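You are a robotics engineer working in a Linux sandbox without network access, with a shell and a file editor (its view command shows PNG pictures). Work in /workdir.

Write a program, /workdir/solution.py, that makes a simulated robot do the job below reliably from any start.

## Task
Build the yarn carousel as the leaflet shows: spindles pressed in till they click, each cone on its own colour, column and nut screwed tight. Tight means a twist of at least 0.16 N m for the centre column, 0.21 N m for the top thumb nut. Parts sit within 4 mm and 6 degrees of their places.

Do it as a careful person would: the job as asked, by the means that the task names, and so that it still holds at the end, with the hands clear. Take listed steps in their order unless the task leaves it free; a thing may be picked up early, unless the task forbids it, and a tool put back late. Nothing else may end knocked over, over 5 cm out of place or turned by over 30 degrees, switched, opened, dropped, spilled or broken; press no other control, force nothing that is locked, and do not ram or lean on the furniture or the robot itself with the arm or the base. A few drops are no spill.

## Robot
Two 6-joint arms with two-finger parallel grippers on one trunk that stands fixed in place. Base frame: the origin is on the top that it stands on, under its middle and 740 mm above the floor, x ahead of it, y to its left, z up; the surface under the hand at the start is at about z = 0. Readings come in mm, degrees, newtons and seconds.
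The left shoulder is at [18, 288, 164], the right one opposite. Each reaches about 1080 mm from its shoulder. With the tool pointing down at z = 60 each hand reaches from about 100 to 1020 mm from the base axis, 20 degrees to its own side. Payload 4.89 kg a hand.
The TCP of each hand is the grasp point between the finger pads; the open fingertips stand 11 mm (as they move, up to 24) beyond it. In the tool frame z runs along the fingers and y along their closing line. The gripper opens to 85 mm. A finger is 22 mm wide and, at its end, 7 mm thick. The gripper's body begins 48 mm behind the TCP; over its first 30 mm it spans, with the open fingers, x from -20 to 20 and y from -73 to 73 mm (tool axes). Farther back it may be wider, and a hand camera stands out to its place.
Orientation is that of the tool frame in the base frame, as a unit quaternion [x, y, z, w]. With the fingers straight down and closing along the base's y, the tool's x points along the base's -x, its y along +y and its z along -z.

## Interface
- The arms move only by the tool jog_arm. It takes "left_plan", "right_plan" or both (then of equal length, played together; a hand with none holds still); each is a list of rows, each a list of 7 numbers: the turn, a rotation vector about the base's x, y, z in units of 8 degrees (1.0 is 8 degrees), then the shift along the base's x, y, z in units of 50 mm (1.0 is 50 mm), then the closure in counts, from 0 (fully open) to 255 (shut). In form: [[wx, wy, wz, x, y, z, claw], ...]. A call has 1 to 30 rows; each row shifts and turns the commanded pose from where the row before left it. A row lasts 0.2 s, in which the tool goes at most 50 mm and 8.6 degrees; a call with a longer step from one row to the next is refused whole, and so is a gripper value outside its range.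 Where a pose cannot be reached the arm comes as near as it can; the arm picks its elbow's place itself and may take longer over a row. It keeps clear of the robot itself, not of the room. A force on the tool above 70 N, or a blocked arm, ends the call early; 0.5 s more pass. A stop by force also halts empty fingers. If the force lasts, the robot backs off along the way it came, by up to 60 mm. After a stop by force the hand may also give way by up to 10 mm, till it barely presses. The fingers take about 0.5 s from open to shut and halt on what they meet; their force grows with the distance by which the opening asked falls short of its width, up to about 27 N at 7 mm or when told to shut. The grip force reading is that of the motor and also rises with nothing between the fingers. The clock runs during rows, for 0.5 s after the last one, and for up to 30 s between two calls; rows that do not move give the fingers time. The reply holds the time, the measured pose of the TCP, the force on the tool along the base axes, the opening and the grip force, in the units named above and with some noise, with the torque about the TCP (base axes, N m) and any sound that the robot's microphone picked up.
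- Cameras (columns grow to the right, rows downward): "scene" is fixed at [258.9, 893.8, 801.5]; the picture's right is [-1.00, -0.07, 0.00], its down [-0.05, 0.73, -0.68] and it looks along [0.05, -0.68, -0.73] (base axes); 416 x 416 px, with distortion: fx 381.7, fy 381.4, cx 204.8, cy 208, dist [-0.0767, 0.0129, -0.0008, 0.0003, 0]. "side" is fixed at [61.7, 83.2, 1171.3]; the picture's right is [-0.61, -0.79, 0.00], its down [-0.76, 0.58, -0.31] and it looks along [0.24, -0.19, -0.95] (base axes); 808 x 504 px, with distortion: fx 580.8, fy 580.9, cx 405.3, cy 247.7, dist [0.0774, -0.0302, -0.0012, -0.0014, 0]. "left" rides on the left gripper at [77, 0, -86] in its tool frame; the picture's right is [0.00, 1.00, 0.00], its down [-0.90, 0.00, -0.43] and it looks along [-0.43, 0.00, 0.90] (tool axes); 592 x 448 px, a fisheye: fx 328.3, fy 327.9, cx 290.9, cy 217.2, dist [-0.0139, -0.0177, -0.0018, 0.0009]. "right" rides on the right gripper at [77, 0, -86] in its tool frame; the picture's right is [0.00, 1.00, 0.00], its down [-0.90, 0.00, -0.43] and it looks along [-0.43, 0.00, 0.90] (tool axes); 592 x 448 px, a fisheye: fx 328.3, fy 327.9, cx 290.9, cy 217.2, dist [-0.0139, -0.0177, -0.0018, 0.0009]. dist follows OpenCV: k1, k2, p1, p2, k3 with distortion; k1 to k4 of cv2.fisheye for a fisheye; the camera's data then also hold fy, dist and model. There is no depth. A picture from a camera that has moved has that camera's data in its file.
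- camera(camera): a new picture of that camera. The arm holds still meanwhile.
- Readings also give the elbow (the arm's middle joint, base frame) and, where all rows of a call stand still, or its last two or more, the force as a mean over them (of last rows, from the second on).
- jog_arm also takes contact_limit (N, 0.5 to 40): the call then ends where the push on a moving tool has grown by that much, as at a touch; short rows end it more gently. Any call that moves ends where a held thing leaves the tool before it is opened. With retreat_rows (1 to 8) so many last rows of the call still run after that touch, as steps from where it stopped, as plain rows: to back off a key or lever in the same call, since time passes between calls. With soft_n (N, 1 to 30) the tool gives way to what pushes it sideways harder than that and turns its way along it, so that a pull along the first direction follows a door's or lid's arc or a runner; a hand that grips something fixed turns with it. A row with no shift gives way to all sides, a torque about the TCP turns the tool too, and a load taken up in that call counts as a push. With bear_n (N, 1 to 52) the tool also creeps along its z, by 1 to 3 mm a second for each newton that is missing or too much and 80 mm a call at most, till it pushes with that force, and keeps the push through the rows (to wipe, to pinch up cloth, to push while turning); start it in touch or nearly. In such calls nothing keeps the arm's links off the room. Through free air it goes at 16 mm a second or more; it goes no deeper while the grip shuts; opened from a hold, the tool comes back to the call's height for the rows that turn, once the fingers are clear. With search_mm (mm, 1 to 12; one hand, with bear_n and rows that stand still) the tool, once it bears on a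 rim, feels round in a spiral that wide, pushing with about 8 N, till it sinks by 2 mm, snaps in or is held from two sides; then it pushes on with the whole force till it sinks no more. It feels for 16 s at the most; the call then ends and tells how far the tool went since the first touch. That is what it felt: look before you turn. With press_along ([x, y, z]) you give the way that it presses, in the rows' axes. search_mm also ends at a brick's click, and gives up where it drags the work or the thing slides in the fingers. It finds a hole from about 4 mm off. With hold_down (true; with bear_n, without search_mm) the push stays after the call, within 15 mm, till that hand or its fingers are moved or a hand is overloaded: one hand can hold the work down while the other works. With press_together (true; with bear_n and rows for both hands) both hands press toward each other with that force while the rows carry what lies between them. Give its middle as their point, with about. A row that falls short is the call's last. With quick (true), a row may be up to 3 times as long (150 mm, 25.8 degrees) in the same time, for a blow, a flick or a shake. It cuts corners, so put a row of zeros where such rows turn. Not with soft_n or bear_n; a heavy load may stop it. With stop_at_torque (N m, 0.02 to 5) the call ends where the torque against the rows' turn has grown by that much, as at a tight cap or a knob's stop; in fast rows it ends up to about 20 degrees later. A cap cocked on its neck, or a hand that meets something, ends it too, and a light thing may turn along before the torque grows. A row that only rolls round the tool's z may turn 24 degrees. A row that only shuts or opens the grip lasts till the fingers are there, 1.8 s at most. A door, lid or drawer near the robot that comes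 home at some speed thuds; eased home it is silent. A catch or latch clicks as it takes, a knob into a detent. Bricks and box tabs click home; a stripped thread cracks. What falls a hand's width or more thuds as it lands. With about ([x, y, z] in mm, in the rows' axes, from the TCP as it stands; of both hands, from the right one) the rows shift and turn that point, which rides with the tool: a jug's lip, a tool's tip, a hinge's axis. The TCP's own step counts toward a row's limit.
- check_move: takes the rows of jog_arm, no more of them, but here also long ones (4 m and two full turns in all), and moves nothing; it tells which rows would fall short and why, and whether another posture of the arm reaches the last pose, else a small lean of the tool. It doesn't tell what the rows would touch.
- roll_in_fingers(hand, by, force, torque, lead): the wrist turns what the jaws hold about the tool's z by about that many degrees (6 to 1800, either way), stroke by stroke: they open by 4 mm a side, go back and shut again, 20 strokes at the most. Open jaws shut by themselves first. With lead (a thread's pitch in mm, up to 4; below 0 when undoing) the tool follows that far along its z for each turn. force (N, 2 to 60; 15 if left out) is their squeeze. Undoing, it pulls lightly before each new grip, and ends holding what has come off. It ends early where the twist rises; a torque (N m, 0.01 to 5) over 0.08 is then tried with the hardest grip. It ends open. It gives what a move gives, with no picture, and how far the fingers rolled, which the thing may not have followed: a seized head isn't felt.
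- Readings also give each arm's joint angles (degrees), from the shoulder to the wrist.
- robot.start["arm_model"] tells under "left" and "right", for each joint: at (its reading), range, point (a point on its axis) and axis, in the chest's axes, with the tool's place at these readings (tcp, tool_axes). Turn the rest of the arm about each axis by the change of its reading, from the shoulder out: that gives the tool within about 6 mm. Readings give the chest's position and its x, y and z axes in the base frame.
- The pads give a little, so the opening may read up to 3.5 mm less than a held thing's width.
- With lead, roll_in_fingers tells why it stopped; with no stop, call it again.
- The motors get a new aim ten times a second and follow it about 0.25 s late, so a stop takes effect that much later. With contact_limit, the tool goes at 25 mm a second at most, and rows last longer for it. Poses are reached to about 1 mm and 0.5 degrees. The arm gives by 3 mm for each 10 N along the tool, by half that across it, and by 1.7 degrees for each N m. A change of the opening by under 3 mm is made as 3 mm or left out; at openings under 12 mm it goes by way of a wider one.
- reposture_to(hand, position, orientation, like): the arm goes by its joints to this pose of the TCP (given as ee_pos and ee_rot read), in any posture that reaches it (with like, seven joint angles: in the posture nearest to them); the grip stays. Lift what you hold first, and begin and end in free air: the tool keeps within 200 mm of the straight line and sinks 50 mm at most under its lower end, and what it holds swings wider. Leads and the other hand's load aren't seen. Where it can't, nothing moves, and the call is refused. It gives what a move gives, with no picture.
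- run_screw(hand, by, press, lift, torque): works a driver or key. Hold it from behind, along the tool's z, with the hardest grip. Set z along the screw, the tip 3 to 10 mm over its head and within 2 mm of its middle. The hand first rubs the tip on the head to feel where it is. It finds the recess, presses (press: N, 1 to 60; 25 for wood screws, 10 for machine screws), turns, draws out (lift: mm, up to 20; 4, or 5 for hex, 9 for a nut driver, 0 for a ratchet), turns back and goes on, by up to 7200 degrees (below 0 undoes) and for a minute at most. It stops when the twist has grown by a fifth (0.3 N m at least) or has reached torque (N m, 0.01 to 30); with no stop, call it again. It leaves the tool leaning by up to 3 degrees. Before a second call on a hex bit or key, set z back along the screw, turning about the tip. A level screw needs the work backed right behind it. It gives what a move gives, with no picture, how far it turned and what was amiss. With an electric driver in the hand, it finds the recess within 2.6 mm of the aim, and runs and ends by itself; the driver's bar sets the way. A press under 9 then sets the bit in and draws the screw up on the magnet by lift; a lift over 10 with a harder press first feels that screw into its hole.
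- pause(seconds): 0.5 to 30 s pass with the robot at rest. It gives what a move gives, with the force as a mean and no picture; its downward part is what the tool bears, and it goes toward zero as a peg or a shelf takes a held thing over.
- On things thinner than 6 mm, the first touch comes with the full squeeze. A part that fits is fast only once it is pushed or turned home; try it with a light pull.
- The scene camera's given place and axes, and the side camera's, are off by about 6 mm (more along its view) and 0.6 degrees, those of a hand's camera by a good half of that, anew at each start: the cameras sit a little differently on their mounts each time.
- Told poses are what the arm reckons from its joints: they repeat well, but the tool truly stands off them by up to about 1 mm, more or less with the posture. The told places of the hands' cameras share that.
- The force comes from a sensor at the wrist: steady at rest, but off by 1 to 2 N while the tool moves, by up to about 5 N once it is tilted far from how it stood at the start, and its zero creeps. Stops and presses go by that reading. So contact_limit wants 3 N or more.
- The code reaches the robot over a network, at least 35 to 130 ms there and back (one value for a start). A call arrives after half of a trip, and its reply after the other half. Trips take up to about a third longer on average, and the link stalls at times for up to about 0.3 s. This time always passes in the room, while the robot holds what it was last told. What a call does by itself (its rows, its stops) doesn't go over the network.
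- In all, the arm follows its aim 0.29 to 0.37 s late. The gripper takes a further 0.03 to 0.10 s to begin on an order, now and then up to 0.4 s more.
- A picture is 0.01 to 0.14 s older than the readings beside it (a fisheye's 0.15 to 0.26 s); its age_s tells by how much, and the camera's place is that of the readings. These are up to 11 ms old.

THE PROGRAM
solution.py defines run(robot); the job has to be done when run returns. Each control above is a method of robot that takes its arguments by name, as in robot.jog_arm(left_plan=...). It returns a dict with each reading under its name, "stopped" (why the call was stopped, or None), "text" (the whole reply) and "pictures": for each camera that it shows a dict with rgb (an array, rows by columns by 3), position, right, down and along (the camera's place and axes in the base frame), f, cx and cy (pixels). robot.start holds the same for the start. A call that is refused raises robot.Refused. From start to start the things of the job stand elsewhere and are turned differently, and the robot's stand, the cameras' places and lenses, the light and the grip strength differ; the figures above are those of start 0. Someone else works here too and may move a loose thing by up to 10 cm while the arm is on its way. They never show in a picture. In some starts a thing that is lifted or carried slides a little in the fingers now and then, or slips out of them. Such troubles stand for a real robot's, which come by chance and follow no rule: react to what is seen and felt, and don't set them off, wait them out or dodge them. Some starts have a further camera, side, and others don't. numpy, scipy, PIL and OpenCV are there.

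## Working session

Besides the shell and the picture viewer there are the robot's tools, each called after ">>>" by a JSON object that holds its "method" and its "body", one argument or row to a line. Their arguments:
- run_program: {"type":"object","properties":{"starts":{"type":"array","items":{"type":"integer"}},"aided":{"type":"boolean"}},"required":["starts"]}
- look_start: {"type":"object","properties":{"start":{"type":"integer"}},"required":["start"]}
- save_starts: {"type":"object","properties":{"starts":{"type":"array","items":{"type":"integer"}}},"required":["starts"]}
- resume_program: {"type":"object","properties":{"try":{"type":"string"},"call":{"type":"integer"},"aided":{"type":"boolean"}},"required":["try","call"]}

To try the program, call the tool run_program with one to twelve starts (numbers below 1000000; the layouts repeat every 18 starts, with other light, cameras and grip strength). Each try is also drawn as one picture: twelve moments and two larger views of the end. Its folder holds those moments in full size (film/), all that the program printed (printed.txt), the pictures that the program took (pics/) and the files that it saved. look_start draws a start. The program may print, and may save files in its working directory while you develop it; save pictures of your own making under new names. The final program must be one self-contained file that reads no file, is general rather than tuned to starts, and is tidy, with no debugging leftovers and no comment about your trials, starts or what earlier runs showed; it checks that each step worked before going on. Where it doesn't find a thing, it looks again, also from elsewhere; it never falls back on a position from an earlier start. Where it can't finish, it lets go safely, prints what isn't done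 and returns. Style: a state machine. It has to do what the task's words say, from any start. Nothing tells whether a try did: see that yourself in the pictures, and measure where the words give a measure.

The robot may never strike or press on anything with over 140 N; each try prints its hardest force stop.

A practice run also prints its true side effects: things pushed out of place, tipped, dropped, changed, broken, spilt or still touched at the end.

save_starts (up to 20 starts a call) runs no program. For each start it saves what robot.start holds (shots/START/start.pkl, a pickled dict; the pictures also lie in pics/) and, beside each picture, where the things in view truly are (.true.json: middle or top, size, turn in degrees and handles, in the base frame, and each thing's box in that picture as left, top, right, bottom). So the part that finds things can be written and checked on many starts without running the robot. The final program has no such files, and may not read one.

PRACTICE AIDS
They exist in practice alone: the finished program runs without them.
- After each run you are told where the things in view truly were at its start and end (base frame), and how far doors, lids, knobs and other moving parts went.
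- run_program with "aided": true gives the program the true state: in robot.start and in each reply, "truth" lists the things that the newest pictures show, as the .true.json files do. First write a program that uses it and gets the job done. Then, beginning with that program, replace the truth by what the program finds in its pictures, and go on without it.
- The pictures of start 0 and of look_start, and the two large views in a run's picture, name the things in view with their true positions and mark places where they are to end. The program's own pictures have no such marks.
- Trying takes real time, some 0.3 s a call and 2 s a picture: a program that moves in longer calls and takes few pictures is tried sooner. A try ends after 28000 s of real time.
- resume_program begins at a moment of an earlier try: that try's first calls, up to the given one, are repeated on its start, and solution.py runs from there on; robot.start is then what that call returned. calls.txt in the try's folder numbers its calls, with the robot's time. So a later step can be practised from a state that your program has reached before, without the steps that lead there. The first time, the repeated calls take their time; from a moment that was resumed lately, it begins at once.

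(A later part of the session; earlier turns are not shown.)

```bash
cd /workdir && cat src/p0.py src/p1.py
```

```text
"""Builds the yarn carousel with two arms, guided by the cameras on their hands.

Lengths are in mm and angles in degrees, in the base frame. A pose of a hand is the vector
(x, y, z, yaw, pitch): at pitch 0 the fingers point down, and a negative pitch leans the hand
so that its camera comes to lie on top.
"""
import itertools
import re
from collections import Counter
from contextlib import suppress
from dataclasses import dataclass, field, replace
from operator import itemgetter

import cv2
import numpy as np
from scipy import ndimage
from scipy.spatial.transform import Rotation

UP = np.array([0.0, 0.0, 1.0])
FIRST = itemgetter(0)


class Setback(Exception):
    """A step did not work out; the state machine looks again and retries."""


def wrap(angle):
    return (angle + 180.0) % 360.0 - 180.0


def unit(v):
    return v / np.maximum(np.linalg.norm(v, axis=-1, keepdims=True), 1e-9)


def toward(angle):
    """Level unit vectors of the given bearings."""
    a = np.radians(angle)
    return np.stack([np.cos(a), np.sin(a), np.zeros_like(a)], -1)


def bearing(v):
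    return np.degrees(np.arctan2(v[..., 1], v[..., 0]))


def apart(a, b):
    """Level distance of two places."""
    return float(np.hypot(a[0] - b[0], a[1] - b[1]))


def pose_at(place, yaw, pitch=0.0):
    return np.array([place[0], place[1], place[2], yaw, pitch], float)


def shifted(pose, by):
    return pose + np.array([by[0], by[1], by[2], 0.0, 0.0])


def axes_of(poses):
    """The tool's axes at the given poses, as the columns of rotation matrices."""
    ahead, pitch = toward(poses[..., 3]), np.radians(poses[..., 4:5])
    x = -np.cos(pitch) * ahead - np.sin(pitch) * UP
    z = np.sin(pitch) * ahead - np.cos(pitch) * UP
    return np.stack([x, toward(poses[..., 3] + 90.0), z], -1)


def backed_off(pose, distance):
    return shifted(pose, -distance * axes_of(pose)[:, 2])


def grid_points(xs, ys, step, z=0.0):
    x, y = np.meshgrid(np.arange(xs[0], xs[1] + 1e-6, step), np.arange(ys[0], ys[1] + 1e-6, step))
    return np.c_[x.ravel(), y.ravel(), np.full(x.size, z)]


def between(a, b, count):
    return a + np.linspace(0.0, 1.0, count)[:, None] * (b - a)


# ---------------------------------------------------------------------------------------------
# Room to move: the hand and the arm as balls, the things about them as posts and a wedge
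# ---------------------------------------------------------------------------------------------

FULL_OPENING = 85.0
UPPER_ARM, FOREARM, WRIST_LINK, WRIST_TO_TCP = 425.0, 392.0, 100.0, 242.0
SHOULDER_SIDE, FOREARM_SIDE, WRIST_SIDE = 138.0, 7.0, 134.0
TRUNK_POSTS = [(0, 0, 54, 55), (65, 0, 34, 104), (20, 0, 34, 104), (-40, 0, 60, 700)]
LEAFLET_HALF_WIDTH, LEAFLET_LENGTH, LEAFLET_SLOPE = 214.0, 306.0, 60.0


def fingertip(opening):
    """How far the fingertips stand beyond the TCP."""
    return float(np.interp(opening, [0, 35, 55, 70, 85], [24.0, 23.2, 19.9, 16.2, 11.2]))


def hand_balls(opening):
    """The hand as balls (x, y, z, radius) in the tool frame."""
    tip, half = fingertip(opening), opening / 2
    balls = [(0, 0, -110, 40), (0, 0, -150, 42), (0, 0, -195, 45), (0, 0, -68, 21),
             (85, 0, -100, 22), (55, 0, -115, 16), (-40, 0, -100, 22)]
    for side in (-1, 1):
        for x in (-7, 0, 7):
            balls += [(x, side * (half + out), tip - back, radius)
                      for back, out, radius in ((4, 3.5, 4.2), (12, 4.5, 5.2), (21, 5.5, 6), (31, 7, 8))]
        balls += [(0, side * (half + 13), tip - 47, 15), (0, side * (32 + 0.6 * half), -50, 19),
                  (0, side * (44 + 0.3 * half), -72, 20), (0, side * 22, -68, 21)]
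    return np.array(balls, float)


def string_of_balls(a, b, radius, count):
    centres = a[..., None, :] + np.linspace(0, 1, count)[:, None] * (b - a)[..., None, :]
    return np.concatenate([centres, np.full(centres.shape[:-1] + (1,), float(radius))], -1)


def placed_balls(balls, poses):
    centres = poses[:, None, :3] + np.einsum('nij,mj->nmi', axes_of(poses), balls[:, :3])
    return np.concatenate([centres, np.broadcast_to(balls[:, 3:], centres.shape[:2] + (1,))], -1)


def gap_to_posts(balls, posts):
    """Per pose, the least gap between balls and upright posts (x, y, radius, top)."""
    if not len(posts):
        return np.full(len(balls), np.inf)
    side = np.hypot(balls[..., None, 0] - posts[:, 0], balls[..., None, 1] - posts[:, 1]) - posts[:, 2]
    above = balls[..., None, 2] - posts[:, 3]
    gap = np.where((side > 0) & (above > 0), np.hypot(side, above), np.maximum(side, above))
    return (gap - balls[..., 3:]).min((1, 2))


def gap_between(balls, others):
    centres = np.linalg.norm(balls[:, :, None, :3] - others[:, None, :, :3], axis=-1)
    return (centres - balls[:, :, None, 3] - others[:, None, :, 3]).min((1, 2))


@dataclass
class Easel:
    """The leaflet on its stand: the middle of its lower edge and the bearing that it leans to."""
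    front: np.ndarray
    yaw: float

    def gap(self, balls):
        """Per pose, the least gap to the easel and to the wall behind it."""
        slope = np.radians(LEAFLET_SLOPE)
        offset = balls[..., :3] - self.front
        deep, side = offset @ toward(self.yaw), np.abs(offset @ toward(self.yaw + 90.0)) - LEAFLET_HALF_WIDTH
        face = np.maximum(np.maximum(offset[..., 2] * np.cos(slope) - deep * np.sin(slope), -deep),
                          offset[..., 2] - LEAFLET_LENGTH * np.sin(slope))
        gap = np.where((side > 0) & (face > 0), np.hypot(side, face), np.maximum(side, face))
        return (np.minimum(gap, 235.0 - deep) - balls[..., 3]).min(1)


@dataclass
class Obstacles:
    """What an arm keeps clear of; strays are the loose parts, as wide as they may have been shifted."""
    posts: np.ndarray
    strays: np.ndarray
    easel: Easel
    other_arm: np.ndarray


# ---------------------------------------------------------------------------------------------
# An arm: its posture, its routes and its moves
# ---------------------------------------------------------------------------------------------

class Arm:
    def __init__(self, robot, side, listener):
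        self.robot, self.side, self.listener = robot, side, listener
        self.outward = 1.0 if side == 'left' else -1.0
        self.base = np.add(robot.start['chest position'], robot.start['arm_model'][side]['point'][0])
        self.reply = robot.start
        self.asked_opening = self.opening
        self.mount, self.tint = np.zeros(6), None
        self.adopt_pose()

    @property
    def place(self):
        return np.array(self.reply[self.side + '_ee_pos'], float)

    @property
    def axes(self):
        return Rotation.from_quat(self.reply[self.side + '_ee_rot']).as_matrix()

    @property
    def opening(self):
        return float(self.reply[self.side + '_opening'])

    @property
    def push(self):
        """The force with which the hand bears down."""
        return float(self.reply[self.side + '_wrist_force'][2])

    @property
    def pose(self):
        """The commanded pose."""
        axes = self.aim_axes
        yaw = bearing(axes[:, 1]) - 90.0
        return pose_at(self.aim, yaw, np.degrees(np.arctan2(axes[:, 2] @ toward(yaw), -axes[2, 2])))

    def call(self, control, **arguments):
        """Calls the robot, and passes on the sounds of push fits with the place of the hand."""
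        reply = control(**arguments)
        for sound in re.findall('snap|pop', str(reply.get('heard', ''))):
            self.listener(sound, self.place)
        return reply

    def adopt_pose(self):
        self.aim, self.aim_axes = self.place, self.axes

    def posture(self, poses):
        """Heading, wrist roll, reachability and the links as balls, for each pose."""
        axes = axes_of(poses)
        wrist = poses[:, :3] - WRIST_TO_TCP * axes[:, :, 2]
        reach = np.hypot(*(wrist - self.base)[:, :2].T)
        heading = bearing(wrist - self.base) + self.outward * np.degrees(
            np.arcsin(np.minimum(WRIST_SIDE / reach, 1.0)))
        ahead, inward = toward(heading), toward(heading - self.outward * 90.0)
        link = unit(np.cross(axes[:, :, 2], toward(heading + 90.0)))
        roll = np.degrees(np.arctan2(-(link * axes[:, :, 1]).sum(1), -(link * axes[:, :, 0]).sum(1)))
        knuckle = wrist - WRIST_LINK * link
        out, up = ((knuckle - self.base) * ahead).sum(1), knuckle[:, 2] - self.base[2]
        span = np.hypot(out, up)
        rise = np.arctan2(up, out) + np.arccos(np.clip(
            (span ** 2 + UPPER_ARM ** 2 - FOREARM ** 2) / (2 * span * UPPER_ARM), -1, 1))
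        elbow = self.base + UPPER_ARM * (np.cos(rise)[:, None] * ahead + np.sin(rise)[:, None] * UP)
        hinge = knuckle - (WRIST_SIDE - FOREARM_SIDE) * inward
        shoulder = self.base + SHOULDER_SIDE * inward
        reachable = (reach > WRIST_SIDE + 30) & (span > 130) & (span < 800) & (np.abs(roll) < 168)
        near = np.concatenate([string_of_balls(shoulder - 60 * inward, shoulder + 15 * inward, 64, 3),
                               string_of_balls(shoulder, elbow + SHOULDER_SIDE * inward, 56, 7)], 1)
        far = np.concatenate([string_of_balls(elbow + FOREARM_SIDE * inward, hinge, 50, 7),
                              string_of_balls(hinge, knuckle, 48, 3), string_of_balls(knuckle, wrist, 50, 3)], 1)
        return heading, roll, reachable, near, far

    def heading_to(self, place):
        """The yaw at which the wrist is not rolled, over a place."""
        return self.posture(pose_at(place, 0.0)[None])[0][0]

    def station(self, radius, angle, height, pitch=0.0):
        """A pose given from the arm's base; the angle counts away from the other arm."""
        place = self.base * [1, 1, 0] + radius * toward(self.outward * angle) + height * UP
        return pose_at(place, self.outward * angle, pitch)

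    def balls(self, pose, hand):
        """The whole arm at a pose, as an obstacle to the other one."""
        near, far = self.posture(pose[None])[3:]
        return np.concatenate([near, far, placed_balls(np.vstack([hand[:7], hand[7::3]]), pose[None])], 1)

    def gaps(self, poses, balls, obstacles):
        """Per pose, the least gap that the hand, its load and the arm keep to everything else."""
        _, _, reachable, near, far = self.posture(poses)
        hand = placed_balls(balls, poses)
        moving = np.concatenate([hand, far], 1)
        gaps = [gap_to_posts(moving, obstacles.posts), gap_between(hand, near),
                gap_between(np.concatenate([moving, near], 1), obstacles.other_arm) - 10.0,
                (moving[..., 2] - moving[..., 3])[:, moving[0, :, 3] > 12].min(1)]
        if obstacles.easel is not None:
            gaps.append(obstacles.easel.gap(moving) - 5.0)
        return np.where(reachable, np.min(gaps, 0), -100.0)

    def swing(self, a, b, bulge=0.0, count=12):
        """A path from pose a to pose b that goes round the arm's base and spares the wrist's stops."""
        ends = np.array([a, b])
        wrist = ends[:, :3] - WRIST_TO_TCP * axes_of(ends)[:, :, 2] - self.base
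        heading = self.posture(ends)[0]
        polar = np.c_[np.hypot(wrist[:, 0], wrist[:, 1]), bearing(wrist), ends[:, 2],
                      heading + wrap(ends[:, 3] - heading), ends[:, 4]]
        path = between(*polar, count)
        radius = path[:, 0] + bulge * np.sin(np.linspace(0, np.pi, count))
        path[:, :2] = (self.base + radius[:, None] * toward(path[:, 1]) + WRIST_TO_TCP * axes_of(path)[:, :, 2])[:, :2]
        return path

    def routes(self, a, b, balls, obstacles):
        """Clear ways from pose a to pose b, the lowest first; each is a list of legs."""
        def raised(pose, height):
            lean = np.radians(np.clip(pose[4], -30.0, 30.0))
            return shifted(pose, max(height - pose[2], 0.0) * (UP - np.tan(lean) * toward(pose[3])))

        at_ends = self.gaps(np.array([a, b]), balls, obstacles)
        lowest = min(a[2], b[2])
        for height in lowest + np.array([0, 25, 50, 80, 110, 150, 200, 260, 330]):
            for bulge in (0.0, -70.0, 70.0):
                top_a, top_b = raised(a, height), raised(b, height)
                legs = [between(a, top_a, 5), self.swing(top_a, top_b, bulge), between(top_b, b, 5)]
                dense = self.swing(top_a, top_b, bulge, 34)
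                way = np.r_[0, np.cumsum(np.linalg.norm(np.diff(dense[:, :3], axis=0), axis=1))]
                wanted = np.minimum(np.minimum(at_ends[0] - 4 + 0.2 * way, at_ends[1] - 4 + 0.2 * way[::-1]), 22.0)
                if (gap_to_posts(placed_balls(balls, dense), obstacles.strays).min() >= 8.0
                        and (self.gaps(dense, balls, obstacles) >= wanted).all()
                        and self.gaps(legs[0], balls, obstacles).min() >= min(at_ends[0] - 2, 6.0)
                        and self.gaps(legs[2], balls, obstacles).min() >= min(at_ends[1] - 2, 6.0)):
                    yield legs
                    break

    def plan_through(self, poses):
        places = np.vstack([self.aim, poses[:, :3]])
        turns = Rotation.from_matrix(np.concatenate([self.aim_axes[None], axes_of(poses)]))
        claw = float(np.clip(round(255 * (1 - self.asked_opening / FULL_OPENING)), 0, 255))
        rows = np.c_[(turns[1:] * turns[:-1].inv()).as_rotvec(degrees=True) / 8.0,
                     np.diff(places, axis=0) / 50.0, np.full(len(poses), claw)]
        return {self.side + '_plan': rows.tolist()}

    def short_rows(self, poses):
        """Asks the robot which of these poses, counted from 1, the arm would not get to."""
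        try:
            reply = self.call(self.robot.check_move, **self.plan_through(poses))
        except self.robot.Refused:
            return [1]
        verdict = str(reply.get(self.side + ' hand would fall short', ''))
        return [int(row) for row in re.findall(r'\d+', verdict)[:1]]

    def follow(self, legs, step=42.0, rest=0, **options):
        """Moves along legs of poses, easing in and out of each; tells whether nothing stopped it."""
        poses = []
        for leg in legs:
            change = np.abs(np.diff(leg, axis=0))
            effort = np.maximum(np.linalg.norm(change[:, :3], axis=1) / step, np.hypot(*change[:, 3:].T) / 7.5)
            done = np.r_[0, np.cumsum(effort)]
            if done[-1] > 1e-3:
                count = int(np.ceil(done[-1])) + (2 if done[-1] > 1 else 0)
                pace = np.minimum(np.minimum(np.arange(1, count + 1), np.arange(count, 0, -1)) / 3.0, 1.0)
                marks = np.cumsum(pace) / pace.sum() * done[-1]
                poses += list(np.stack([np.interp(marks, done, column) for column in leg.T], 1))
        poses += [legs[-1][-1]] * max(rest, not poses)
        for chunk in np.array_split(np.array(poses), -(-len(poses) // 30)):
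            self.reply = self.call(self.robot.jog_arm, **self.plan_through(chunk), **options)
            self.aim, self.aim_axes = chunk[-1, :3].copy(), axes_of(chunk[-1])
            if self.reply['stopped'] or 'out of reach' in self.reply['text']:
                self.adopt_pose()
                return False
        if 'bear_n' in options or np.linalg.norm(self.aim - self.place) > 2.5:
            self.adopt_pose()
        return True

    def line(self, goal, **options):
        start = self.pose
        start[3] = goal[3] + wrap(start[3] - goal[3])
        return self.follow([np.array([start, goal])], **options)

    def set_opening(self, opening, rest=3):
        self.asked_opening = opening
        return self.line(self.pose, rest=rest)

    def settle(self, goal, tip):
        """Comes down to the goal, and takes out what friction leaves of the way for a point of the tool frame."""
        self.line(shifted(goal, 2 * UP), step=20.0, rest=1)
        for _ in range(2):
            miss = (goal[:3] + axes_of(goal) @ tip - self.place - self.axes @ tip) * [1, 1, 0]
            self.line(shifted(self.pose, miss * (np.linalg.norm(miss) > 0.3) - UP), rest=1)

    def lower(self, distance, step, push):
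        """Goes straight down till the push grows by so many newtons; tells whether it did."""
        return distance > 0.2 and not self.line(shifted(self.pose, -distance * UP), step=step, contact_limit=push)

    def roll(self, torque, lead):
        """Screws down what is between the fingers; tells whether the torque was reached, and how far they rolled."""
        self.reply = self.call(self.robot.roll_in_fingers, hand=self.side, by=1440, force=20, torque=torque, lead=lead)
        self.adopt_pose()
        return 'torque asked' in str(self.reply['stopped']), self.reply.get('fingers rolled', 0.0)

    def route_to(self, goal, balls, obstacles, beyond=(), leeway=0.0):
        """The lowest clear route that the robot agrees to, and to the poses beyond it with some leeway; or None."""
        beyond = [shifted(pose, leeway * side) for pose in beyond for side in toward(90.0 * np.arange(4))]
        for legs in itertools.islice(self.routes(self.pose, goal, balls, obstacles), 4):
            short = self.short_rows(np.vstack([legs[0][-1], legs[1][1:], goal, *beyond]))
            if not short:
                return legs
            if min(short) > len(legs[1]):
                break
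        return None

    def look(self):
        data = self.call(self.robot.camera, camera=self.side)['pictures'][self.side]
        return Picture(data, self.mount, self.place, self.axes, self.opening, self.tint)
```

>>> {"method": "run_program", "body": {
  "starts": [111,113,117,119,120,122,124,125,126,127,128,136],
  "aided": false
}}

```text
start 111: the program ran to its end; ended at 1281 s after 542 calls; force stops 0; side effects: none; picture: runs/040_start111/film.png
truly, at the start (base frame, mm): iron foot middle [175.0, -12.0, 34.0], turned -90.0 degrees; thrust ring middle [310.0, 390.0, 4.0], turned -75.0 degrees; turntable middle [256.0, 184.0, 17.0], turned 4.0 degrees; yarn cone middle [259.0, -131.0, 32.0], turned 88.0 degrees; yarn cone middle [441.0, 29.0, 32.0], turned 27.0 degrees; yarn cone middle [349.0, -446.0, 32.0], turned -91.0 degrees; yarn cone middle [320.0, 18.0, 32.0], turned 30.0 degrees; yarn cone middle [610.0, -340.0, 32.0], turned 127.0 degrees; yarn cone middle [178.0, -208.0, 32.0], turned 134.0 degrees; yarn guide middle [536.0, 401.0, 8.0], turned -62.0 degrees; felt needle pad middle [531.0, -258.0, 8.0], turned 9.0 degrees; centre column middle [435.0, 186.0, 64.0], turned -28.0 degrees; cone spindle middle [452.0, -97.0, 56.0], turned -10.0 degrees; cone spindle middle [445.0, -139.0, 56.0], turned -10.0 degrees; cone spindle middle [437.0, -180.0, 56.0], turned -10.0 degrees; cone spindle middle [430.0, -221.0, 56.0], turned -10.0 degrees
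truly, at the end (base frame, mm): iron foot middle [175.0, -12.0, 34.0], turned -90.0 degrees; thrust ring middle [175.0, -12.0, 16.0], turned -163.0 degrees; turntable middle [175.0, -11.0, 37.0], turned -21.0 degrees; yarn cone middle [234.0, -34.0, 68.0], turned 83.0 degrees; yarn cone middle [223.0, 28.0, 68.0], turned 100.0 degrees; yarn cone middle [165.0, 50.0, 68.0], turned -51.0 degrees; yarn cone middle [116.0, 11.0, 68.0], turned -172.0 degrees; yarn cone middle [128.0, -50.0, 68.0], turned -133.0 degrees; yarn cone middle [185.0, -72.0, 68.0], turned 115.0 degrees; yarn guide middle [174.0, -12.0, 148.0], turned -142.0 degrees; felt needle pad middle [175.0, -12.0, 164.0], turned 54.0 degrees; centre column middle [175.0, -12.0, 119.0], turned -67.0 degrees; cone spindle middle [233.0, -33.0, 68.0], turned -16.0 degrees; cone spindle middle [223.0, 28.0, 68.0], turned -6.0 degrees; cone spindle middle [165.0, 50.0, 68.0], turned -6.0 degrees; cone spindle middle [117.0, 11.0, 68.0], turned 125.0 degrees
The carousel is built.

start 113: the program ran to its end; ended at 1246 s after 552 calls; force stops 0; side effects: none; picture: runs/040_start113/film.png
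truly, at the start (base frame, mm): iron foot middle [190.0, -47.0, 34.0], turned 176.0 degrees; thrust ring middle [449.0, 24.0, 4.0], turned 118.0 degrees; turntable middle [199.0, 221.0, 17.0], turned 171.0 degrees; yarn cone middle [192.0, -400.0, 32.0], turned -78.0 degrees; yarn cone middle [518.0, -415.0, 32.0], turned 12.0 degrees; yarn cone middle [548.0, -324.0, 32.0], turned 52.0 degrees; yarn cone middle [254.0, -293.0, 32.0], turned 16.0 degrees; yarn cone middle [163.0, -563.0, 32.0], turned -108.0 degrees; yarn cone middle [251.0, -177.0, 32.0], turned -112.0 degrees; yarn guide middle [415.0, 325.0, 8.0], turned 177.0 degrees; felt needle pad middle [368.0, -445.0, 8.0], turned -31.0 degrees; centre column middle [412.0, 214.0, 64.0], turned 18.0 degrees; cone spindle middle [428.0, -79.0, 56.0], turned -8.0 degrees; cone spindle middle [422.0, -121.0, 56.0], turned -8.0 degrees; cone spindle middle [416.0, -162.0, 56.0], turned -8.0 degrees; cone spindle middle [410.0, -204.0, 56.0], turned -8.0 degrees
truly, at the end (base frame, mm): iron foot middle [190.0, -47.0, 34.0], turned 176.0 degrees; thrust ring middle [190.0, -47.0, 16.0], turned 101.0 degrees; turntable middle [191.0, -47.0, 37.0], turned 131.0 degrees; yarn cone middle [151.0, 0.0, 68.0], turned -36.0 degrees; yarn cone middle [131.0, -58.0, 68.0], turned 123.0 degrees; yarn cone middle [171.0, -105.0, 68.0], turned 41.0 degrees; yarn cone middle [232.0, -93.0, 68.0], turned 95.0 degrees; yarn cone middle [251.0, -35.0, 68.0], turned 21.0 degrees; yarn cone middle [212.0, 12.0, 68.0], turned 166.0 degrees; yarn guide middle [190.0, -46.0, 148.0], turned 131.0 degrees; felt needle pad middle [190.0, -47.0, 164.0], turned 50.0 degrees; centre column middle [190.0, -47.0, 119.0], turned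 -22.0 degrees; cone spindle middle [150.0, 0.0, 68.0], turned 7.0 degrees; cone spindle middle [130.0, -58.0, 68.0], turned -2.0 degrees; cone spindle middle [170.0, -105.0, 68.0], turned -14.0 degrees; cone spindle middle [231.0, -94.0, 68.0], turned -27.0 degrees
The carousel is built.

start 117: the program ran to its end; ended at 1367 s after 632 calls; force stops 0; side effects: none; picture: runs/040_start117/film.png
truly, at the start (base frame, mm): iron foot middle [361.0, 57.0, 34.0], turned -95.0 degrees; thrust ring middle [250.0, 552.0, 4.0], turned 5.0 degrees; turntable middle [276.0, 290.0, 17.0], turned 51.0 degrees; yarn cone middle [222.0, 78.0, 32.0], turned -4.0 degrees; yarn cone middle [255.0, -74.0, 32.0], turned -9.0 degrees; yarn cone middle [268.0, -307.0, 32.0], turned 44.0 degrees; yarn cone middle [572.0, -308.0, 32.0], turned 166.0 degrees; yarn cone middle [319.0, -404.0, 32.0], turned -133.0 degrees; yarn cone middle [50.0, -204.0, 32.0], turned -156.0 degrees; yarn guide middle [527.0, 471.0, 8.0], turned -43.0 degrees; felt needle pad middle [313.0, -182.0, 8.0], turned -171.0 degrees; centre column middle [435.0, 205.0, 64.0], turned -19.0 degrees; cone spindle middle [400.0, -107.0, 56.0], turned 3.0 degrees; cone spindle middle [402.0, -149.0, 56.0], turned 3.0 degrees; cone spindle middle [405.0, -191.0, 56.0], turned 3.0 degrees; cone spindle middle [407.0, -233.0, 56.0], turned 3.0 degrees
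truly, at the end (base frame, mm): iron foot middle [361.0, 57.0, 34.0], turned -96.0 degrees; thrust ring middle [361.0, 57.0, 16.0], turned -107.0 degrees; turntable middle [361.0, 57.0, 37.0], turned 23.0 degrees; yarn cone middle [418.0, 81.0, 68.0], turned -3.0 degrees; yarn cone middle [368.0, 118.0, 68.0], turned 22.0 degrees; yarn cone middle [311.0, 95.0, 68.0], turned -115.0 degrees; yarn cone middle [304.0, 33.0, 68.0], turned -132.0 degrees; yarn cone middle [353.0, -5.0, 68.0], turned -104.0 degrees; yarn cone middle [411.0, 20.0, 68.0], turned -166.0 degrees; yarn guide middle [360.0, 56.0, 148.0], turned -97.0 degrees; felt needle pad middle [360.0, 57.0, 164.0], turned -140.0 degrees; centre column middle [361.0, 57.0, 119.0], turned -40.0 degrees; cone spindle middle [418.0, 81.0, 68.0], turned 47.0 degrees; cone spindle middle [368.0, 119.0, 68.0], turned 47.0 degrees; cone spindle middle [311.0, 95.0, 68.0], turned 87.0 degrees; cone spindle middle [303.0, 33.0, 68.0], turned -12.0 degrees
spindle on yellow: the carousel is not seen
yellow cone: it is not where it was
The carousel is built.

start 119: the program ran to its end; ended at 1317 s after 557 calls; force stops 0; side effects: none; picture: runs/040_start119/film.png
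truly, at the start (base frame, mm): iron foot middle [324.0, -91.0, 34.0], turned 1.0 degrees; thrust ring middle [207.0, 265.0, 4.0], turned -124.0 degrees; turntable middle [155.0, 102.0, 17.0], turned 4.0 degrees; yarn cone middle [608.0, -434.0, 32.0], turned -158.0 degrees; yarn cone middle [276.0, -256.0, 32.0], turned -85.0 degrees; yarn cone middle [186.0, -345.0, 32.0], turned -27.0 degrees; yarn cone middle [190.0, -117.0, 32.0], turned -141.0 degrees; yarn cone middle [166.0, -241.0, 32.0], turned -176.0 degrees; yarn cone middle [297.0, -640.0, 32.0], turned 52.0 degrees; yarn guide middle [339.0, 214.0, 8.0], turned 170.0 degrees; felt needle pad middle [254.0, -506.0, 8.0], turned -11.0 degrees; centre column middle [412.0, 101.0, 64.0], turned 38.0 degrees; cone spindle middle [435.0, -275.0, 56.0], turned 0.0 degrees; cone spindle middle [435.0, -317.0, 56.0], turned 0.0 degrees; cone spindle middle [435.0, -359.0, 56.0], turned 0.0 degrees; cone spindle middle [435.0, -401.0, 56.0], turned 0.0 degrees
truly, at the end (base frame, mm): iron foot middle [324.0, -91.0, 34.0], turned 1.0 degrees; thrust ring middle [324.0, -92.0, 16.0], turned -152.0 degrees; turntable middle [324.0, -91.0, 37.0], turned 3.0 degrees; yarn cone middle [387.0, -88.0, 68.0], turned -78.0 degrees; yarn cone middle [353.0, -35.0, 68.0], turned -132.0 degrees; yarn cone middle [291.0, -38.0, 68.0], turned 4.0 degrees; yarn cone middle [262.0, -93.0, 68.0], turned -118.0 degrees; yarn cone middle [296.0, -145.0, 68.0], turned 146.0 degrees; yarn cone middle [359.0, -143.0, 68.0], turned 141.0 degrees; yarn guide middle [324.0, -91.0, 148.0], turned 123.0 degrees; felt needle pad middle [324.0, -92.0, 164.0], turned 89.0 degrees; centre column middle [324.0, -91.0, 119.0], turned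 27.0 degrees; cone spindle middle [386.0, -88.0, 68.0], turned -37.0 degrees; cone spindle middle [353.0, -36.0, 68.0], turned 117.0 degrees; cone spindle middle [291.0, -39.0, 68.0], turned 109.0 degrees; cone spindle middle [262.0, -94.0, 68.0], turned 116.0 degrees
The carousel is built.

start 120: the program ran to its end; ended at 1409 s after 623 calls; force stops 0; side effects: none; picture: runs/040_start120/film.png
truly, at the start (base frame, mm): iron foot middle [186.0, 108.0, 34.0], turned 94.0 degrees; thrust ring middle [249.0, 467.0, 4.0], turned 160.0 degrees; turntable middle [341.0, 307.0, 17.0], turned 88.0 degrees; yarn cone middle [380.0, 79.0, 32.0], turned 163.0 degrees; yarn cone middle [536.0, -233.0, 32.0], turned -46.0 degrees; yarn cone middle [256.0, -300.0, 32.0], turned -175.0 degrees; yarn cone middle [330.0, -143.0, 32.0], turned -16.0 degrees; yarn cone middle [629.0, -303.0, 32.0], turned -61.0 degrees; yarn cone middle [213.0, -214.0, 32.0], turned -26.0 degrees; yarn guide middle [424.0, 497.0, 8.0], turned 8.0 degrees; felt needle pad middle [353.0, -226.0, 8.0], turned -43.0 degrees; centre column middle [486.0, 352.0, 64.0], turned -18.0 degrees; cone spindle middle [435.0, -75.0, 56.0], turned 0.0 degrees; cone spindle middle [435.0, -117.0, 56.0], turned 0.0 degrees; cone spindle middle [435.0, -159.0, 56.0], turned 0.0 degrees; cone spindle middle [435.0, -201.0, 56.0], turned 0.0 degrees
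truly, at the end (base frame, mm): iron foot middle [185.0, 110.0, 34.0], turned 94.0 degrees; turntable middle [185.0, 110.0, 37.0], turned 41.0 degrees; yarn cone middle [232.0, 151.0, 68.0], turned 162.0 degrees; yarn cone middle [173.0, 172.0, 68.0], turned 15.0 degrees; yarn cone middle [127.0, 130.0, 68.0], turned -107.0 degrees; yarn cone middle [138.0, 70.0, 68.0], turned 65.0 degrees; yarn cone middle [197.0, 50.0, 68.0], turned -93.0 degrees; yarn cone middle [243.0, 90.0, 68.0], turned 25.0 degrees; yarn guide middle [185.0, 110.0, 148.0], turned -80.0 degrees; felt needle pad middle [185.0, 110.0, 164.0], turned -68.0 degrees; centre column middle [185.0, 110.0, 119.0], turned -78.0 degrees; cone spindle middle [232.0, 151.0, 68.0], turned 44.0 degrees; cone spindle middle [173.0, 171.0, 68.0], turned 45.0 degrees; cone spindle middle [126.0, 131.0, 68.0], turned 24.0 degrees; cone spindle middle [138.0, 70.0, 68.0], turned 22.0 degrees; cone spindle middle [197.0, 49.0, 68.0], turned -10.0 degrees
blue cone: it is not where it was
felt pad: the hand was stopped
The carousel is built.

start 122: the program ran to its end; ended at 1357 s after 596 calls; force stops 0; side effects: none; picture: runs/040_start122/film.png
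truly, at the start (base frame, mm): iron foot middle [303.0, -126.0, 34.0], turned 4.0 degrees; thrust ring middle [252.0, 273.0, 4.0], turned -142.0 degrees; turntable middle [217.0, 87.0, 17.0], turned -7.0 degrees; yarn cone middle [327.0, -595.0, 32.0], turned -85.0 degrees; yarn cone middle [394.0, -271.0, 32.0], turned 103.0 degrees; yarn cone middle [202.0, -529.0, 32.0], turned -147.0 degrees; yarn cone middle [445.0, -167.0, 32.0], turned 40.0 degrees; yarn cone middle [481.0, -406.0, 32.0], turned 111.0 degrees; yarn cone middle [152.0, -211.0, 32.0], turned -164.0 degrees; yarn guide middle [420.0, 389.0, 8.0], turned 54.0 degrees; felt needle pad middle [59.0, -165.0, 8.0], turned -99.0 degrees; centre column middle [467.0, 102.0, 64.0], turned 4.0 degrees; cone spindle middle [290.0, -339.0, 56.0], turned 26.0 degrees; cone spindle middle [309.0, -377.0, 56.0], turned 26.0 degrees; cone spindle middle [327.0, -415.0, 56.0], turned 26.0 degrees; cone spindle middle [345.0, -453.0, 56.0], turned 26.0 degrees
truly, at the end (base frame, mm): iron foot middle [303.0, -126.0, 34.0], turned 4.0 degrees; turntable middle [303.0, -126.0, 37.0], turned -18.0 degrees; yarn cone middle [362.0, -145.0, 68.0], turned 22.0 degrees; yarn cone middle [349.0, -84.0, 68.0], turned 62.0 degrees; yarn cone middle [290.0, -64.0, 68.0], turned -93.0 degrees; yarn cone middle [245.0, -106.0, 68.0], turned 71.0 degrees; yarn cone middle [257.0, -167.0, 68.0], turned 81.0 degrees; yarn cone middle [316.0, -187.0, 68.0], turned 158.0 degrees; yarn guide middle [303.0, -126.0, 148.0], turned -19.0 degrees; felt needle pad middle [303.0, -126.0, 164.0], turned -131.0 degrees; centre column middle [303.0, -126.0, 119.0], turned -5.0 degrees; cone spindle middle [362.0, -145.0, 68.0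], turned 86.0 degrees; cone spindle middle [349.0, -84.0, 68.0], turned 98.0 degrees; cone spindle middle [290.0, -65.0, 68.0], turned 107.0 degrees; cone spindle middle [244.0, -106.0, 68.0], turned 107.0 degrees; cone spindle middle [257.0, -167.0, 68.0], turned 98.0 degrees
The carousel is built.

start 124: the program ran to its end; ended at 1307 s after 551 calls; force stops 0; side effects: none; picture: runs/040_start124/film.png
truly, at the start (base frame, mm): iron foot middle [283.0, -107.0, 34.0], turned 0.0 degrees; thrust ring middle [332.0, 233.0, 4.0], turned 94.0 degrees; turntable middle [144.0, 117.0, 17.0], turned 2.0 degrees; yarn cone middle [218.0, -319.0, 32.0], turned -133.0 degrees; yarn cone middle [433.0, -130.0, 32.0], turned 78.0 degrees; yarn cone middle [302.0, -231.0, 32.0], turned -106.0 degrees; yarn cone middle [139.0, -538.0, 32.0], turned 27.0 degrees; yarn cone middle [310.0, -649.0, 32.0], turned -169.0 degrees; yarn cone middle [579.0, -379.0, 32.0], turned -16.0 degrees; yarn guide middle [447.0, 221.0, 8.0], turned 165.0 degrees; felt needle pad middle [338.0, -495.0, 8.0], turned 49.0 degrees; centre column middle [389.0, 84.0, 64.0], turned 4.0 degrees; cone spindle middle [435.0, -275.0, 56.0], turned 0.0 degrees; cone spindle middle [435.0, -317.0, 56.0], turned 0.0 degrees; cone spindle middle [435.0, -359.0, 56.0], turned 0.0 degrees; cone spindle middle [435.0, -401.0, 56.0], turned 0.0 degrees
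truly, at the end (base frame, mm): iron foot middle [341.0, -48.0, 34.0], turned 1.0 degrees; thrust ring middle [341.0, -48.0, 16.0], turned 64.0 degrees; turntable middle [341.0, -48.0, 37.0], turned 2.0 degrees; yarn cone middle [403.0, -45.0, 68.0], turned -94.0 degrees; yarn cone middle [370.0, 7.0, 68.0], turned 67.0 degrees; yarn cone middle [309.0, 5.0, 68.0], turned -86.0 degrees; yarn cone middle [279.0, -50.0, 68.0], turned 168.0 degrees; yarn cone middle [313.0, -103.0, 68.0], turned -128.0 degrees; yarn cone middle [375.0, -100.0, 68.0], turned 73.0 degrees; yarn guide middle [341.0, -48.0, 148.0], turned 119.0 degrees; felt needle pad middle [340.0, -48.0, 164.0], turned 127.0 degrees; centre column middle [341.0, -48.0, 119.0], turned -5.0 degrees; cone spindle middle [403.0, -45.0, 68.0], turned -45.0 degrees; cone spindle middle [370.0, 7.0, 68.0], turned 114.0 degrees; cone spindle middle [308.0, 5.0, 68.0], turned 124.0 degrees; cone spindle middle [279.0, -50.0, 68.0], turned 114.0 degrees
The carousel is built.

start 125: the program ran to its end; ended at 1258 s after 522 calls; force stops 0; side effects: none; picture: runs/040_start125/film.png
truly, at the start (base frame, mm): iron foot middle [283.0, 7.0, 34.0], turned 6.0 degrees; thrust ring middle [251.0, 441.0, 4.0], turned 95.0 degrees; turntable middle [302.0, 249.0, 17.0], turned -111.0 degrees; yarn cone middle [415.0, 8.0, 32.0], turned -25.0 degrees; yarn cone middle [165.0, -145.0, 32.0], turned 22.0 degrees; yarn cone middle [394.0, -487.0, 32.0], turned -134.0 degrees; yarn cone middle [206.0, -226.0, 32.0], turned -24.0 degrees; yarn cone middle [528.0, -285.0, 32.0], turned 3.0 degrees; yarn cone middle [106.0, -42.0, 32.0], turned 27.0 degrees; yarn guide middle [542.0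, 417.0, 8.0], turned 80.0 degrees; felt needle pad middle [514.0, -394.0, 8.0], turned -46.0 degrees; centre column middle [522.0, 278.0, 64.0], turned 8.0 degrees; cone spindle middle [402.0, -217.0, 56.0], turned -27.0 degrees; cone spindle middle [383.0, -255.0, 56.0], turned -27.0 degrees; cone spindle middle [364.0, -292.0, 56.0], turned -27.0 degrees; cone spindle middle [345.0, -330.0, 56.0], turned -27.0 degrees
truly, at the end (base frame, mm): iron foot middle [281.0, 8.0, 34.0], turned 6.0 degrees; turntable middle [282.0, 8.0, 37.0], turned -155.0 degrees; yarn cone middle [226.0, -18.0, 68.0], turned 33.0 degrees; yarn cone middle [277.0, -53.0, 68.0], turned -30.0 degrees; yarn cone middle [332.0, -28.0, 68.0], turned -69.0 degrees; yarn cone middle [339.0, 34.0, 68.0], turned 56.0 degrees; yarn cone middle [288.0, 71.0, 68.0], turned 83.0 degrees; yarn cone middle [231.0, 45.0, 68.0], turned -53.0 degrees; yarn guide middle [282.0, 8.0, 148.0], turned -35.0 degrees; felt needle pad middle [281.0, 8.0, 164.0], turned 10.0 degrees; centre column middle [281.0, 8.0, 119.0], turned -31.0 degrees; cone spindle middle [226.0, -18.0, 68.0], turned -16.0 degrees; cone spindle middle [276.0, -53.0, 68.0], turned -29.0 degrees; cone spindle middle [333.0, -27.0, 68.0], turned -30.0 degrees; cone spindle middle [338.0, 34.0, 68.0], turned -30.0 degrees; cone spindle middle [287.0, 70.0, 68.0], turned -20.0 degrees
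The carousel is built.

start 126: the program ran to its end; ended at 1546 s after 692 calls; force stops 0; side effects: none; picture: runs/040_start126/film.png
truly, at the start (base frame, mm): iron foot middle [372.0, 73.0, 34.0], turned -5.0 degrees; thrust ring middle [326.0, 562.0, 4.0], turned -24.0 degrees; turntable middle [250.0, 345.0, 17.0], turned -84.0 degrees; yarn cone middle [218.0, 33.0, 32.0], turned -105.0 degrees; yarn cone middle [137.0, -294.0, 32.0], turned 117.0 degrees; yarn cone middle [634.0, -176.0, 32.0], turned -30.0 degrees; yarn cone middle [254.0, -335.0, 32.0], turned 9.0 degrees; yarn cone middle [109.0, 68.0, 32.0], turned -72.0 degrees; yarn cone middle [133.0, -111.0, 32.0], turned -108.0 degrees; yarn guide middle [549.0, 450.0, 8.0], turned 4.0 degrees; felt needle pad middle [336.0, -129.0, 8.0], turned -169.0 degrees; centre column middle [463.0, 314.0, 64.0], turned -33.0 degrees; cone spindle middle [420.0, -115.0, 56.0], turned 8.0 degrees; cone spindle middle [426.0, -156.0, 56.0], turned 8.0 degrees; cone spindle middle [432.0, -198.0, 56.0], turned 8.0 degrees; cone spindle middle [438.0, -239.0, 56.0], turned 8.0 degrees
truly, at the end (base frame, mm): iron foot middle [371.0, 73.0, 34.0], turned -5.0 degrees; thrust ring middle [371.0, 73.0, 16.0], turned -116.0 degrees; turntable middle [372.0, 73.0, 37.0], turned 171.0 degrees; yarn cone middle [310.0, 83.0, 68.0], turned 153.0 degrees; yarn cone middle [333.0, 25.0, 68.0], turned 45.0 degrees; yarn cone middle [394.0, 16.0, 68.0], turned 33.0 degrees; yarn cone middle [433.0, 63.0, 68.0], turned 80.0 degrees; yarn cone middle [411.0, 121.0, 68.0], turned -43.0 degrees; yarn cone middle [349.0, 131.0, 68.0], turned -127.0 degrees; yarn guide middle [372.0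, 72.0, 148.0], turned -69.0 degrees; felt needle pad middle [371.0, 73.0, 164.0], turned -170.0 degrees; centre column middle [371.0, 73.0, 119.0], turned -63.0 degrees; cone spindle middle [310.0, 82.0, 68.0], turned -31.0 degrees; cone spindle middle [333.0, 25.0, 68.0], turned -33.0 degrees; cone spindle middle [394.0, 15.0, 68.0], turned -24.0 degrees; cone spindle middle [433.0, 63.0, 68.0], turned 46.0 degrees
red cone: it stuck on the way down
red cone: it stuck on the way down
red cone: it stuck on the way down
red cone: it stuck on the way down
red cone: the carry was cut short
The carousel is built.

start 127: the program ran to its end; ended at 1288 s after 556 calls; force stops 0; side effects: none; picture: runs/040_start127/film.png
truly, at the start (base frame, mm): iron foot middle [306.0, 79.0, 34.0], turned 4.0 degrees; thrust ring middle [219.0, 501.0, 4.0], turned 56.0 degrees; turntable middle [261.0, 314.0, 17.0], turned 30.0 degrees; yarn cone middle [252.0, -312.0, 32.0], turned 104.0 degrees; yarn cone middle [257.0, -48.0, 32.0], turned -147.0 degrees; yarn cone middle [522.0, -257.0, 32.0], turned 41.0 degrees; yarn cone middle [95.0, -93.0, 32.0], turned 142.0 degrees; yarn cone middle [314.0, -199.0, 32.0], turned -87.0 degrees; yarn cone middle [552.0, -383.0, 32.0], turned -87.0 degrees; yarn guide middle [384.0, 555.0, 8.0], turned -151.0 degrees; felt needle pad middle [384.0, -359.0, 8.0], turned -141.0 degrees; centre column middle [527.0, 344.0, 64.0], turned 28.0 degrees; cone spindle middle [435.0, -75.0, 56.0], turned 0.0 degrees; cone spindle middle [435.0, -117.0, 56.0], turned 0.0 degrees; cone spindle middle [435.0, -159.0, 56.0], turned 0.0 degrees; cone spindle middle [435.0, -201.0, 56.0], turned 0.0 degrees
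truly, at the end (base frame, mm): iron foot middle [306.0, 80.0, 34.0], turned 4.0 degrees; thrust ring middle [306.0, 80.0, 16.0], turned -42.0 degrees; turntable middle [306.0, 80.0, 37.0], turned -6.0 degrees; yarn cone middle [368.0, 73.0, 68.0], turned 171.0 degrees; yarn cone middle [343.0, 131.0, 68.0], turned -77.0 degrees; yarn cone middle [281.0, 137.0, 68.0], turned 70.0 degrees; yarn cone middle [245.0, 87.0, 68.0], turned 124.0 degrees; yarn cone middle [270.0, 30.0, 68.0], turned 13.0 degrees; yarn cone middle [331.0, 23.0, 68.0], turned -47.0 degrees; yarn guide middle [305.0, 80.0, 148.0], turned 113.0 degrees; felt needle pad middle [306.0, 79.0, 164.0], turned -101.0 degrees; centre column middle [306.0, 80.0, 119.0], turned -11.0 degrees; cone spindle middle [368.0, 73.0, 68.0], turned 45.0 degrees; cone spindle middle [343.0, 130.0, 68.0], turned 44.0 degrees; cone spindle middle [281.0, 136.0, 68.0], turned 44.0 degrees; cone spindle middle [244.0, 86.0, 68.0], turned 33.0 degrees
The carousel is built.

start 128: the program ran to its end; ended at 1486 s after 654 calls; force stops 0; side effects: none; picture: runs/040_start128/film.png
truly, at the start (base frame, mm): iron foot middle [245.0, -48.0, 34.0], turned -1.0 degrees; thrust ring middle [236.0, 394.0, 4.0], turned -135.0 degrees; turntable middle [130.0, 216.0, 17.0], turned -18.0 degrees; yarn cone middle [418.0, -382.0, 32.0], turned 172.0 degrees; yarn cone middle [389.0, -71.0, 32.0], turned 33.0 degrees; yarn cone middle [384.0, -155.0, 32.0], turned 49.0 degrees; yarn cone middle [88.0, -125.0, 32.0], turned 123.0 degrees; yarn cone middle [237.0, -330.0, 32.0], turned 22.0 degrees; yarn cone middle [521.0, -253.0, 32.0], turned 19.0 degrees; yarn guide middle [471.0, 367.0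, 8.0], turned -20.0 degrees; felt needle pad middle [495.0, -403.0, 8.0], turned -46.0 degrees; centre column middle [385.0, 218.0, 64.0], turned 31.0 degrees; cone spindle middle [340.0, -232.0, 56.0], turned -5.0 degrees; cone spindle middle [336.0, -274.0, 56.0], turned -5.0 degrees; cone spindle middle [333.0, -316.0, 56.0], turned -5.0 degrees; cone spindle middle [330.0, -358.0, 56.0], turned -5.0 degrees
truly, at the end (base frame, mm): iron foot middle [245.0, -48.0, 34.0], turned -1.0 degrees; thrust ring middle [244.0, -47.0, 16.0], turned 146.0 degrees; turntable middle [245.0, -47.0, 37.0], turned -9.0 degrees; yarn cone middle [307.0, -56.0, 68.0], turned -119.0 degrees; yarn cone middle [283.0, 2.0, 68.0], turned 120.0 degrees; yarn cone middle [222.0, 11.0, 68.0], turned 58.0 degrees; yarn cone middle [183.0, -37.0, 68.0], turned 124.0 degrees; yarn cone middle [206.0, -95.0, 68.0], turned 143.0 degrees; yarn cone middle [267.0, -104.0, 68.0], turned 49.0 degrees; yarn guide middle [245.0, -48.0, 148.0], turned -8.0 degrees; felt needle pad middle [245.0, -47.0, 164.0], turned 12.0 degrees; centre column middle [245.0, -48.0, 119.0], turned -9.0 degrees; cone spindle middle [306.0, -56.0, 68.0], turned -33.0 degrees; cone spindle middle [284.0, 1.0, 68.0], turned -12.0 degrees; cone spindle middle [222.0, 11.0, 68.0], turned 118.0 degrees; cone spindle middle [183.0, -38.0, 68.0], turned 118.0 degrees
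turntable: the hand was stopped
yarn guide: the hand was stopped
The carousel is built.

start 136: the program ran to its end; ended at 1294 s after 539 calls; force stops 0; side effects: none; picture: runs/040_start136/film.png
truly, at the start (base frame, mm): iron foot middle [282.0, 83.0, 34.0], turned 0.0 degrees; thrust ring middle [453.0, 102.0, 4.0], turned 109.0 degrees; turntable middle [238.0, 307.0, 17.0], turned 161.0 degrees; yarn cone middle [106.0, 28.0, 32.0], turned -39.0 degrees; yarn cone middle [253.0, -211.0, 32.0], turned 121.0 degrees; yarn cone middle [560.0, -273.0, 32.0], turned 65.0 degrees; yarn cone middle [522.0, -169.0, 32.0], turned 123.0 degrees; yarn cone middle [111.0, -111.0, 32.0], turned -80.0 degrees; yarn cone middle [328.0, -104.0, 32.0], turned 37.0 degrees; yarn guide middle [468.0, 466.0, 8.0], turned -41.0 degrees; felt needle pad middle [249.0, -449.0, 8.0], turned -21.0 degrees; centre column middle [438.0, 327.0, 64.0], turned 4.0 degrees; cone spindle middle [414.0, -59.0, 56.0], turned 5.0 degrees; cone spindle middle [418.0, -101.0, 56.0], turned 5.0 degrees; cone spindle middle [422.0, -143.0, 56.0], turned 5.0 degrees; cone spindle middle [426.0, -185.0, 56.0], turned 5.0 degrees
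truly, at the end (base frame, mm): iron foot middle [282.0, 84.0, 34.0], turned 0.0 degrees; thrust ring middle [282.0, 84.0, 16.0], turned 103.0 degrees; turntable middle [282.0, 84.0, 37.0], turned 124.0 degrees; yarn cone middle [248.0, 135.0, 68.0], turned 1.0 degrees; yarn cone middle [220.0, 79.0, 68.0], turned 173.0 degrees; yarn cone middle [255.0, 28.0, 68.0], turned 47.0 degrees; yarn cone middle [316.0, 33.0, 68.0], turned 143.0 degrees; yarn cone middle [344.0, 88.0, 68.0], turned -72.0 degrees; yarn cone middle [310.0, 140.0, 68.0], turned -15.0 degrees; yarn guide middle [282.0, 84.0, 148.0], turned -114.0 degrees; felt needle pad middle [282.0, 84.0, 164.0], turned 70.0 degrees; centre column middle [282.0, 84.0, 119.0], turned -36.0 degrees; cone spindle middle [248.0, 135.0, 68.0], turned 50.0 degrees; cone spindle middle [220.0, 79.0, 68.0], turned 38.0 degrees; cone spindle middle [255.0, 28.0, 68.0], turned 36.0 degrees; cone spindle middle [317.0, 32.0, 68.0], turned 37.0 degrees
The carousel is built.
```

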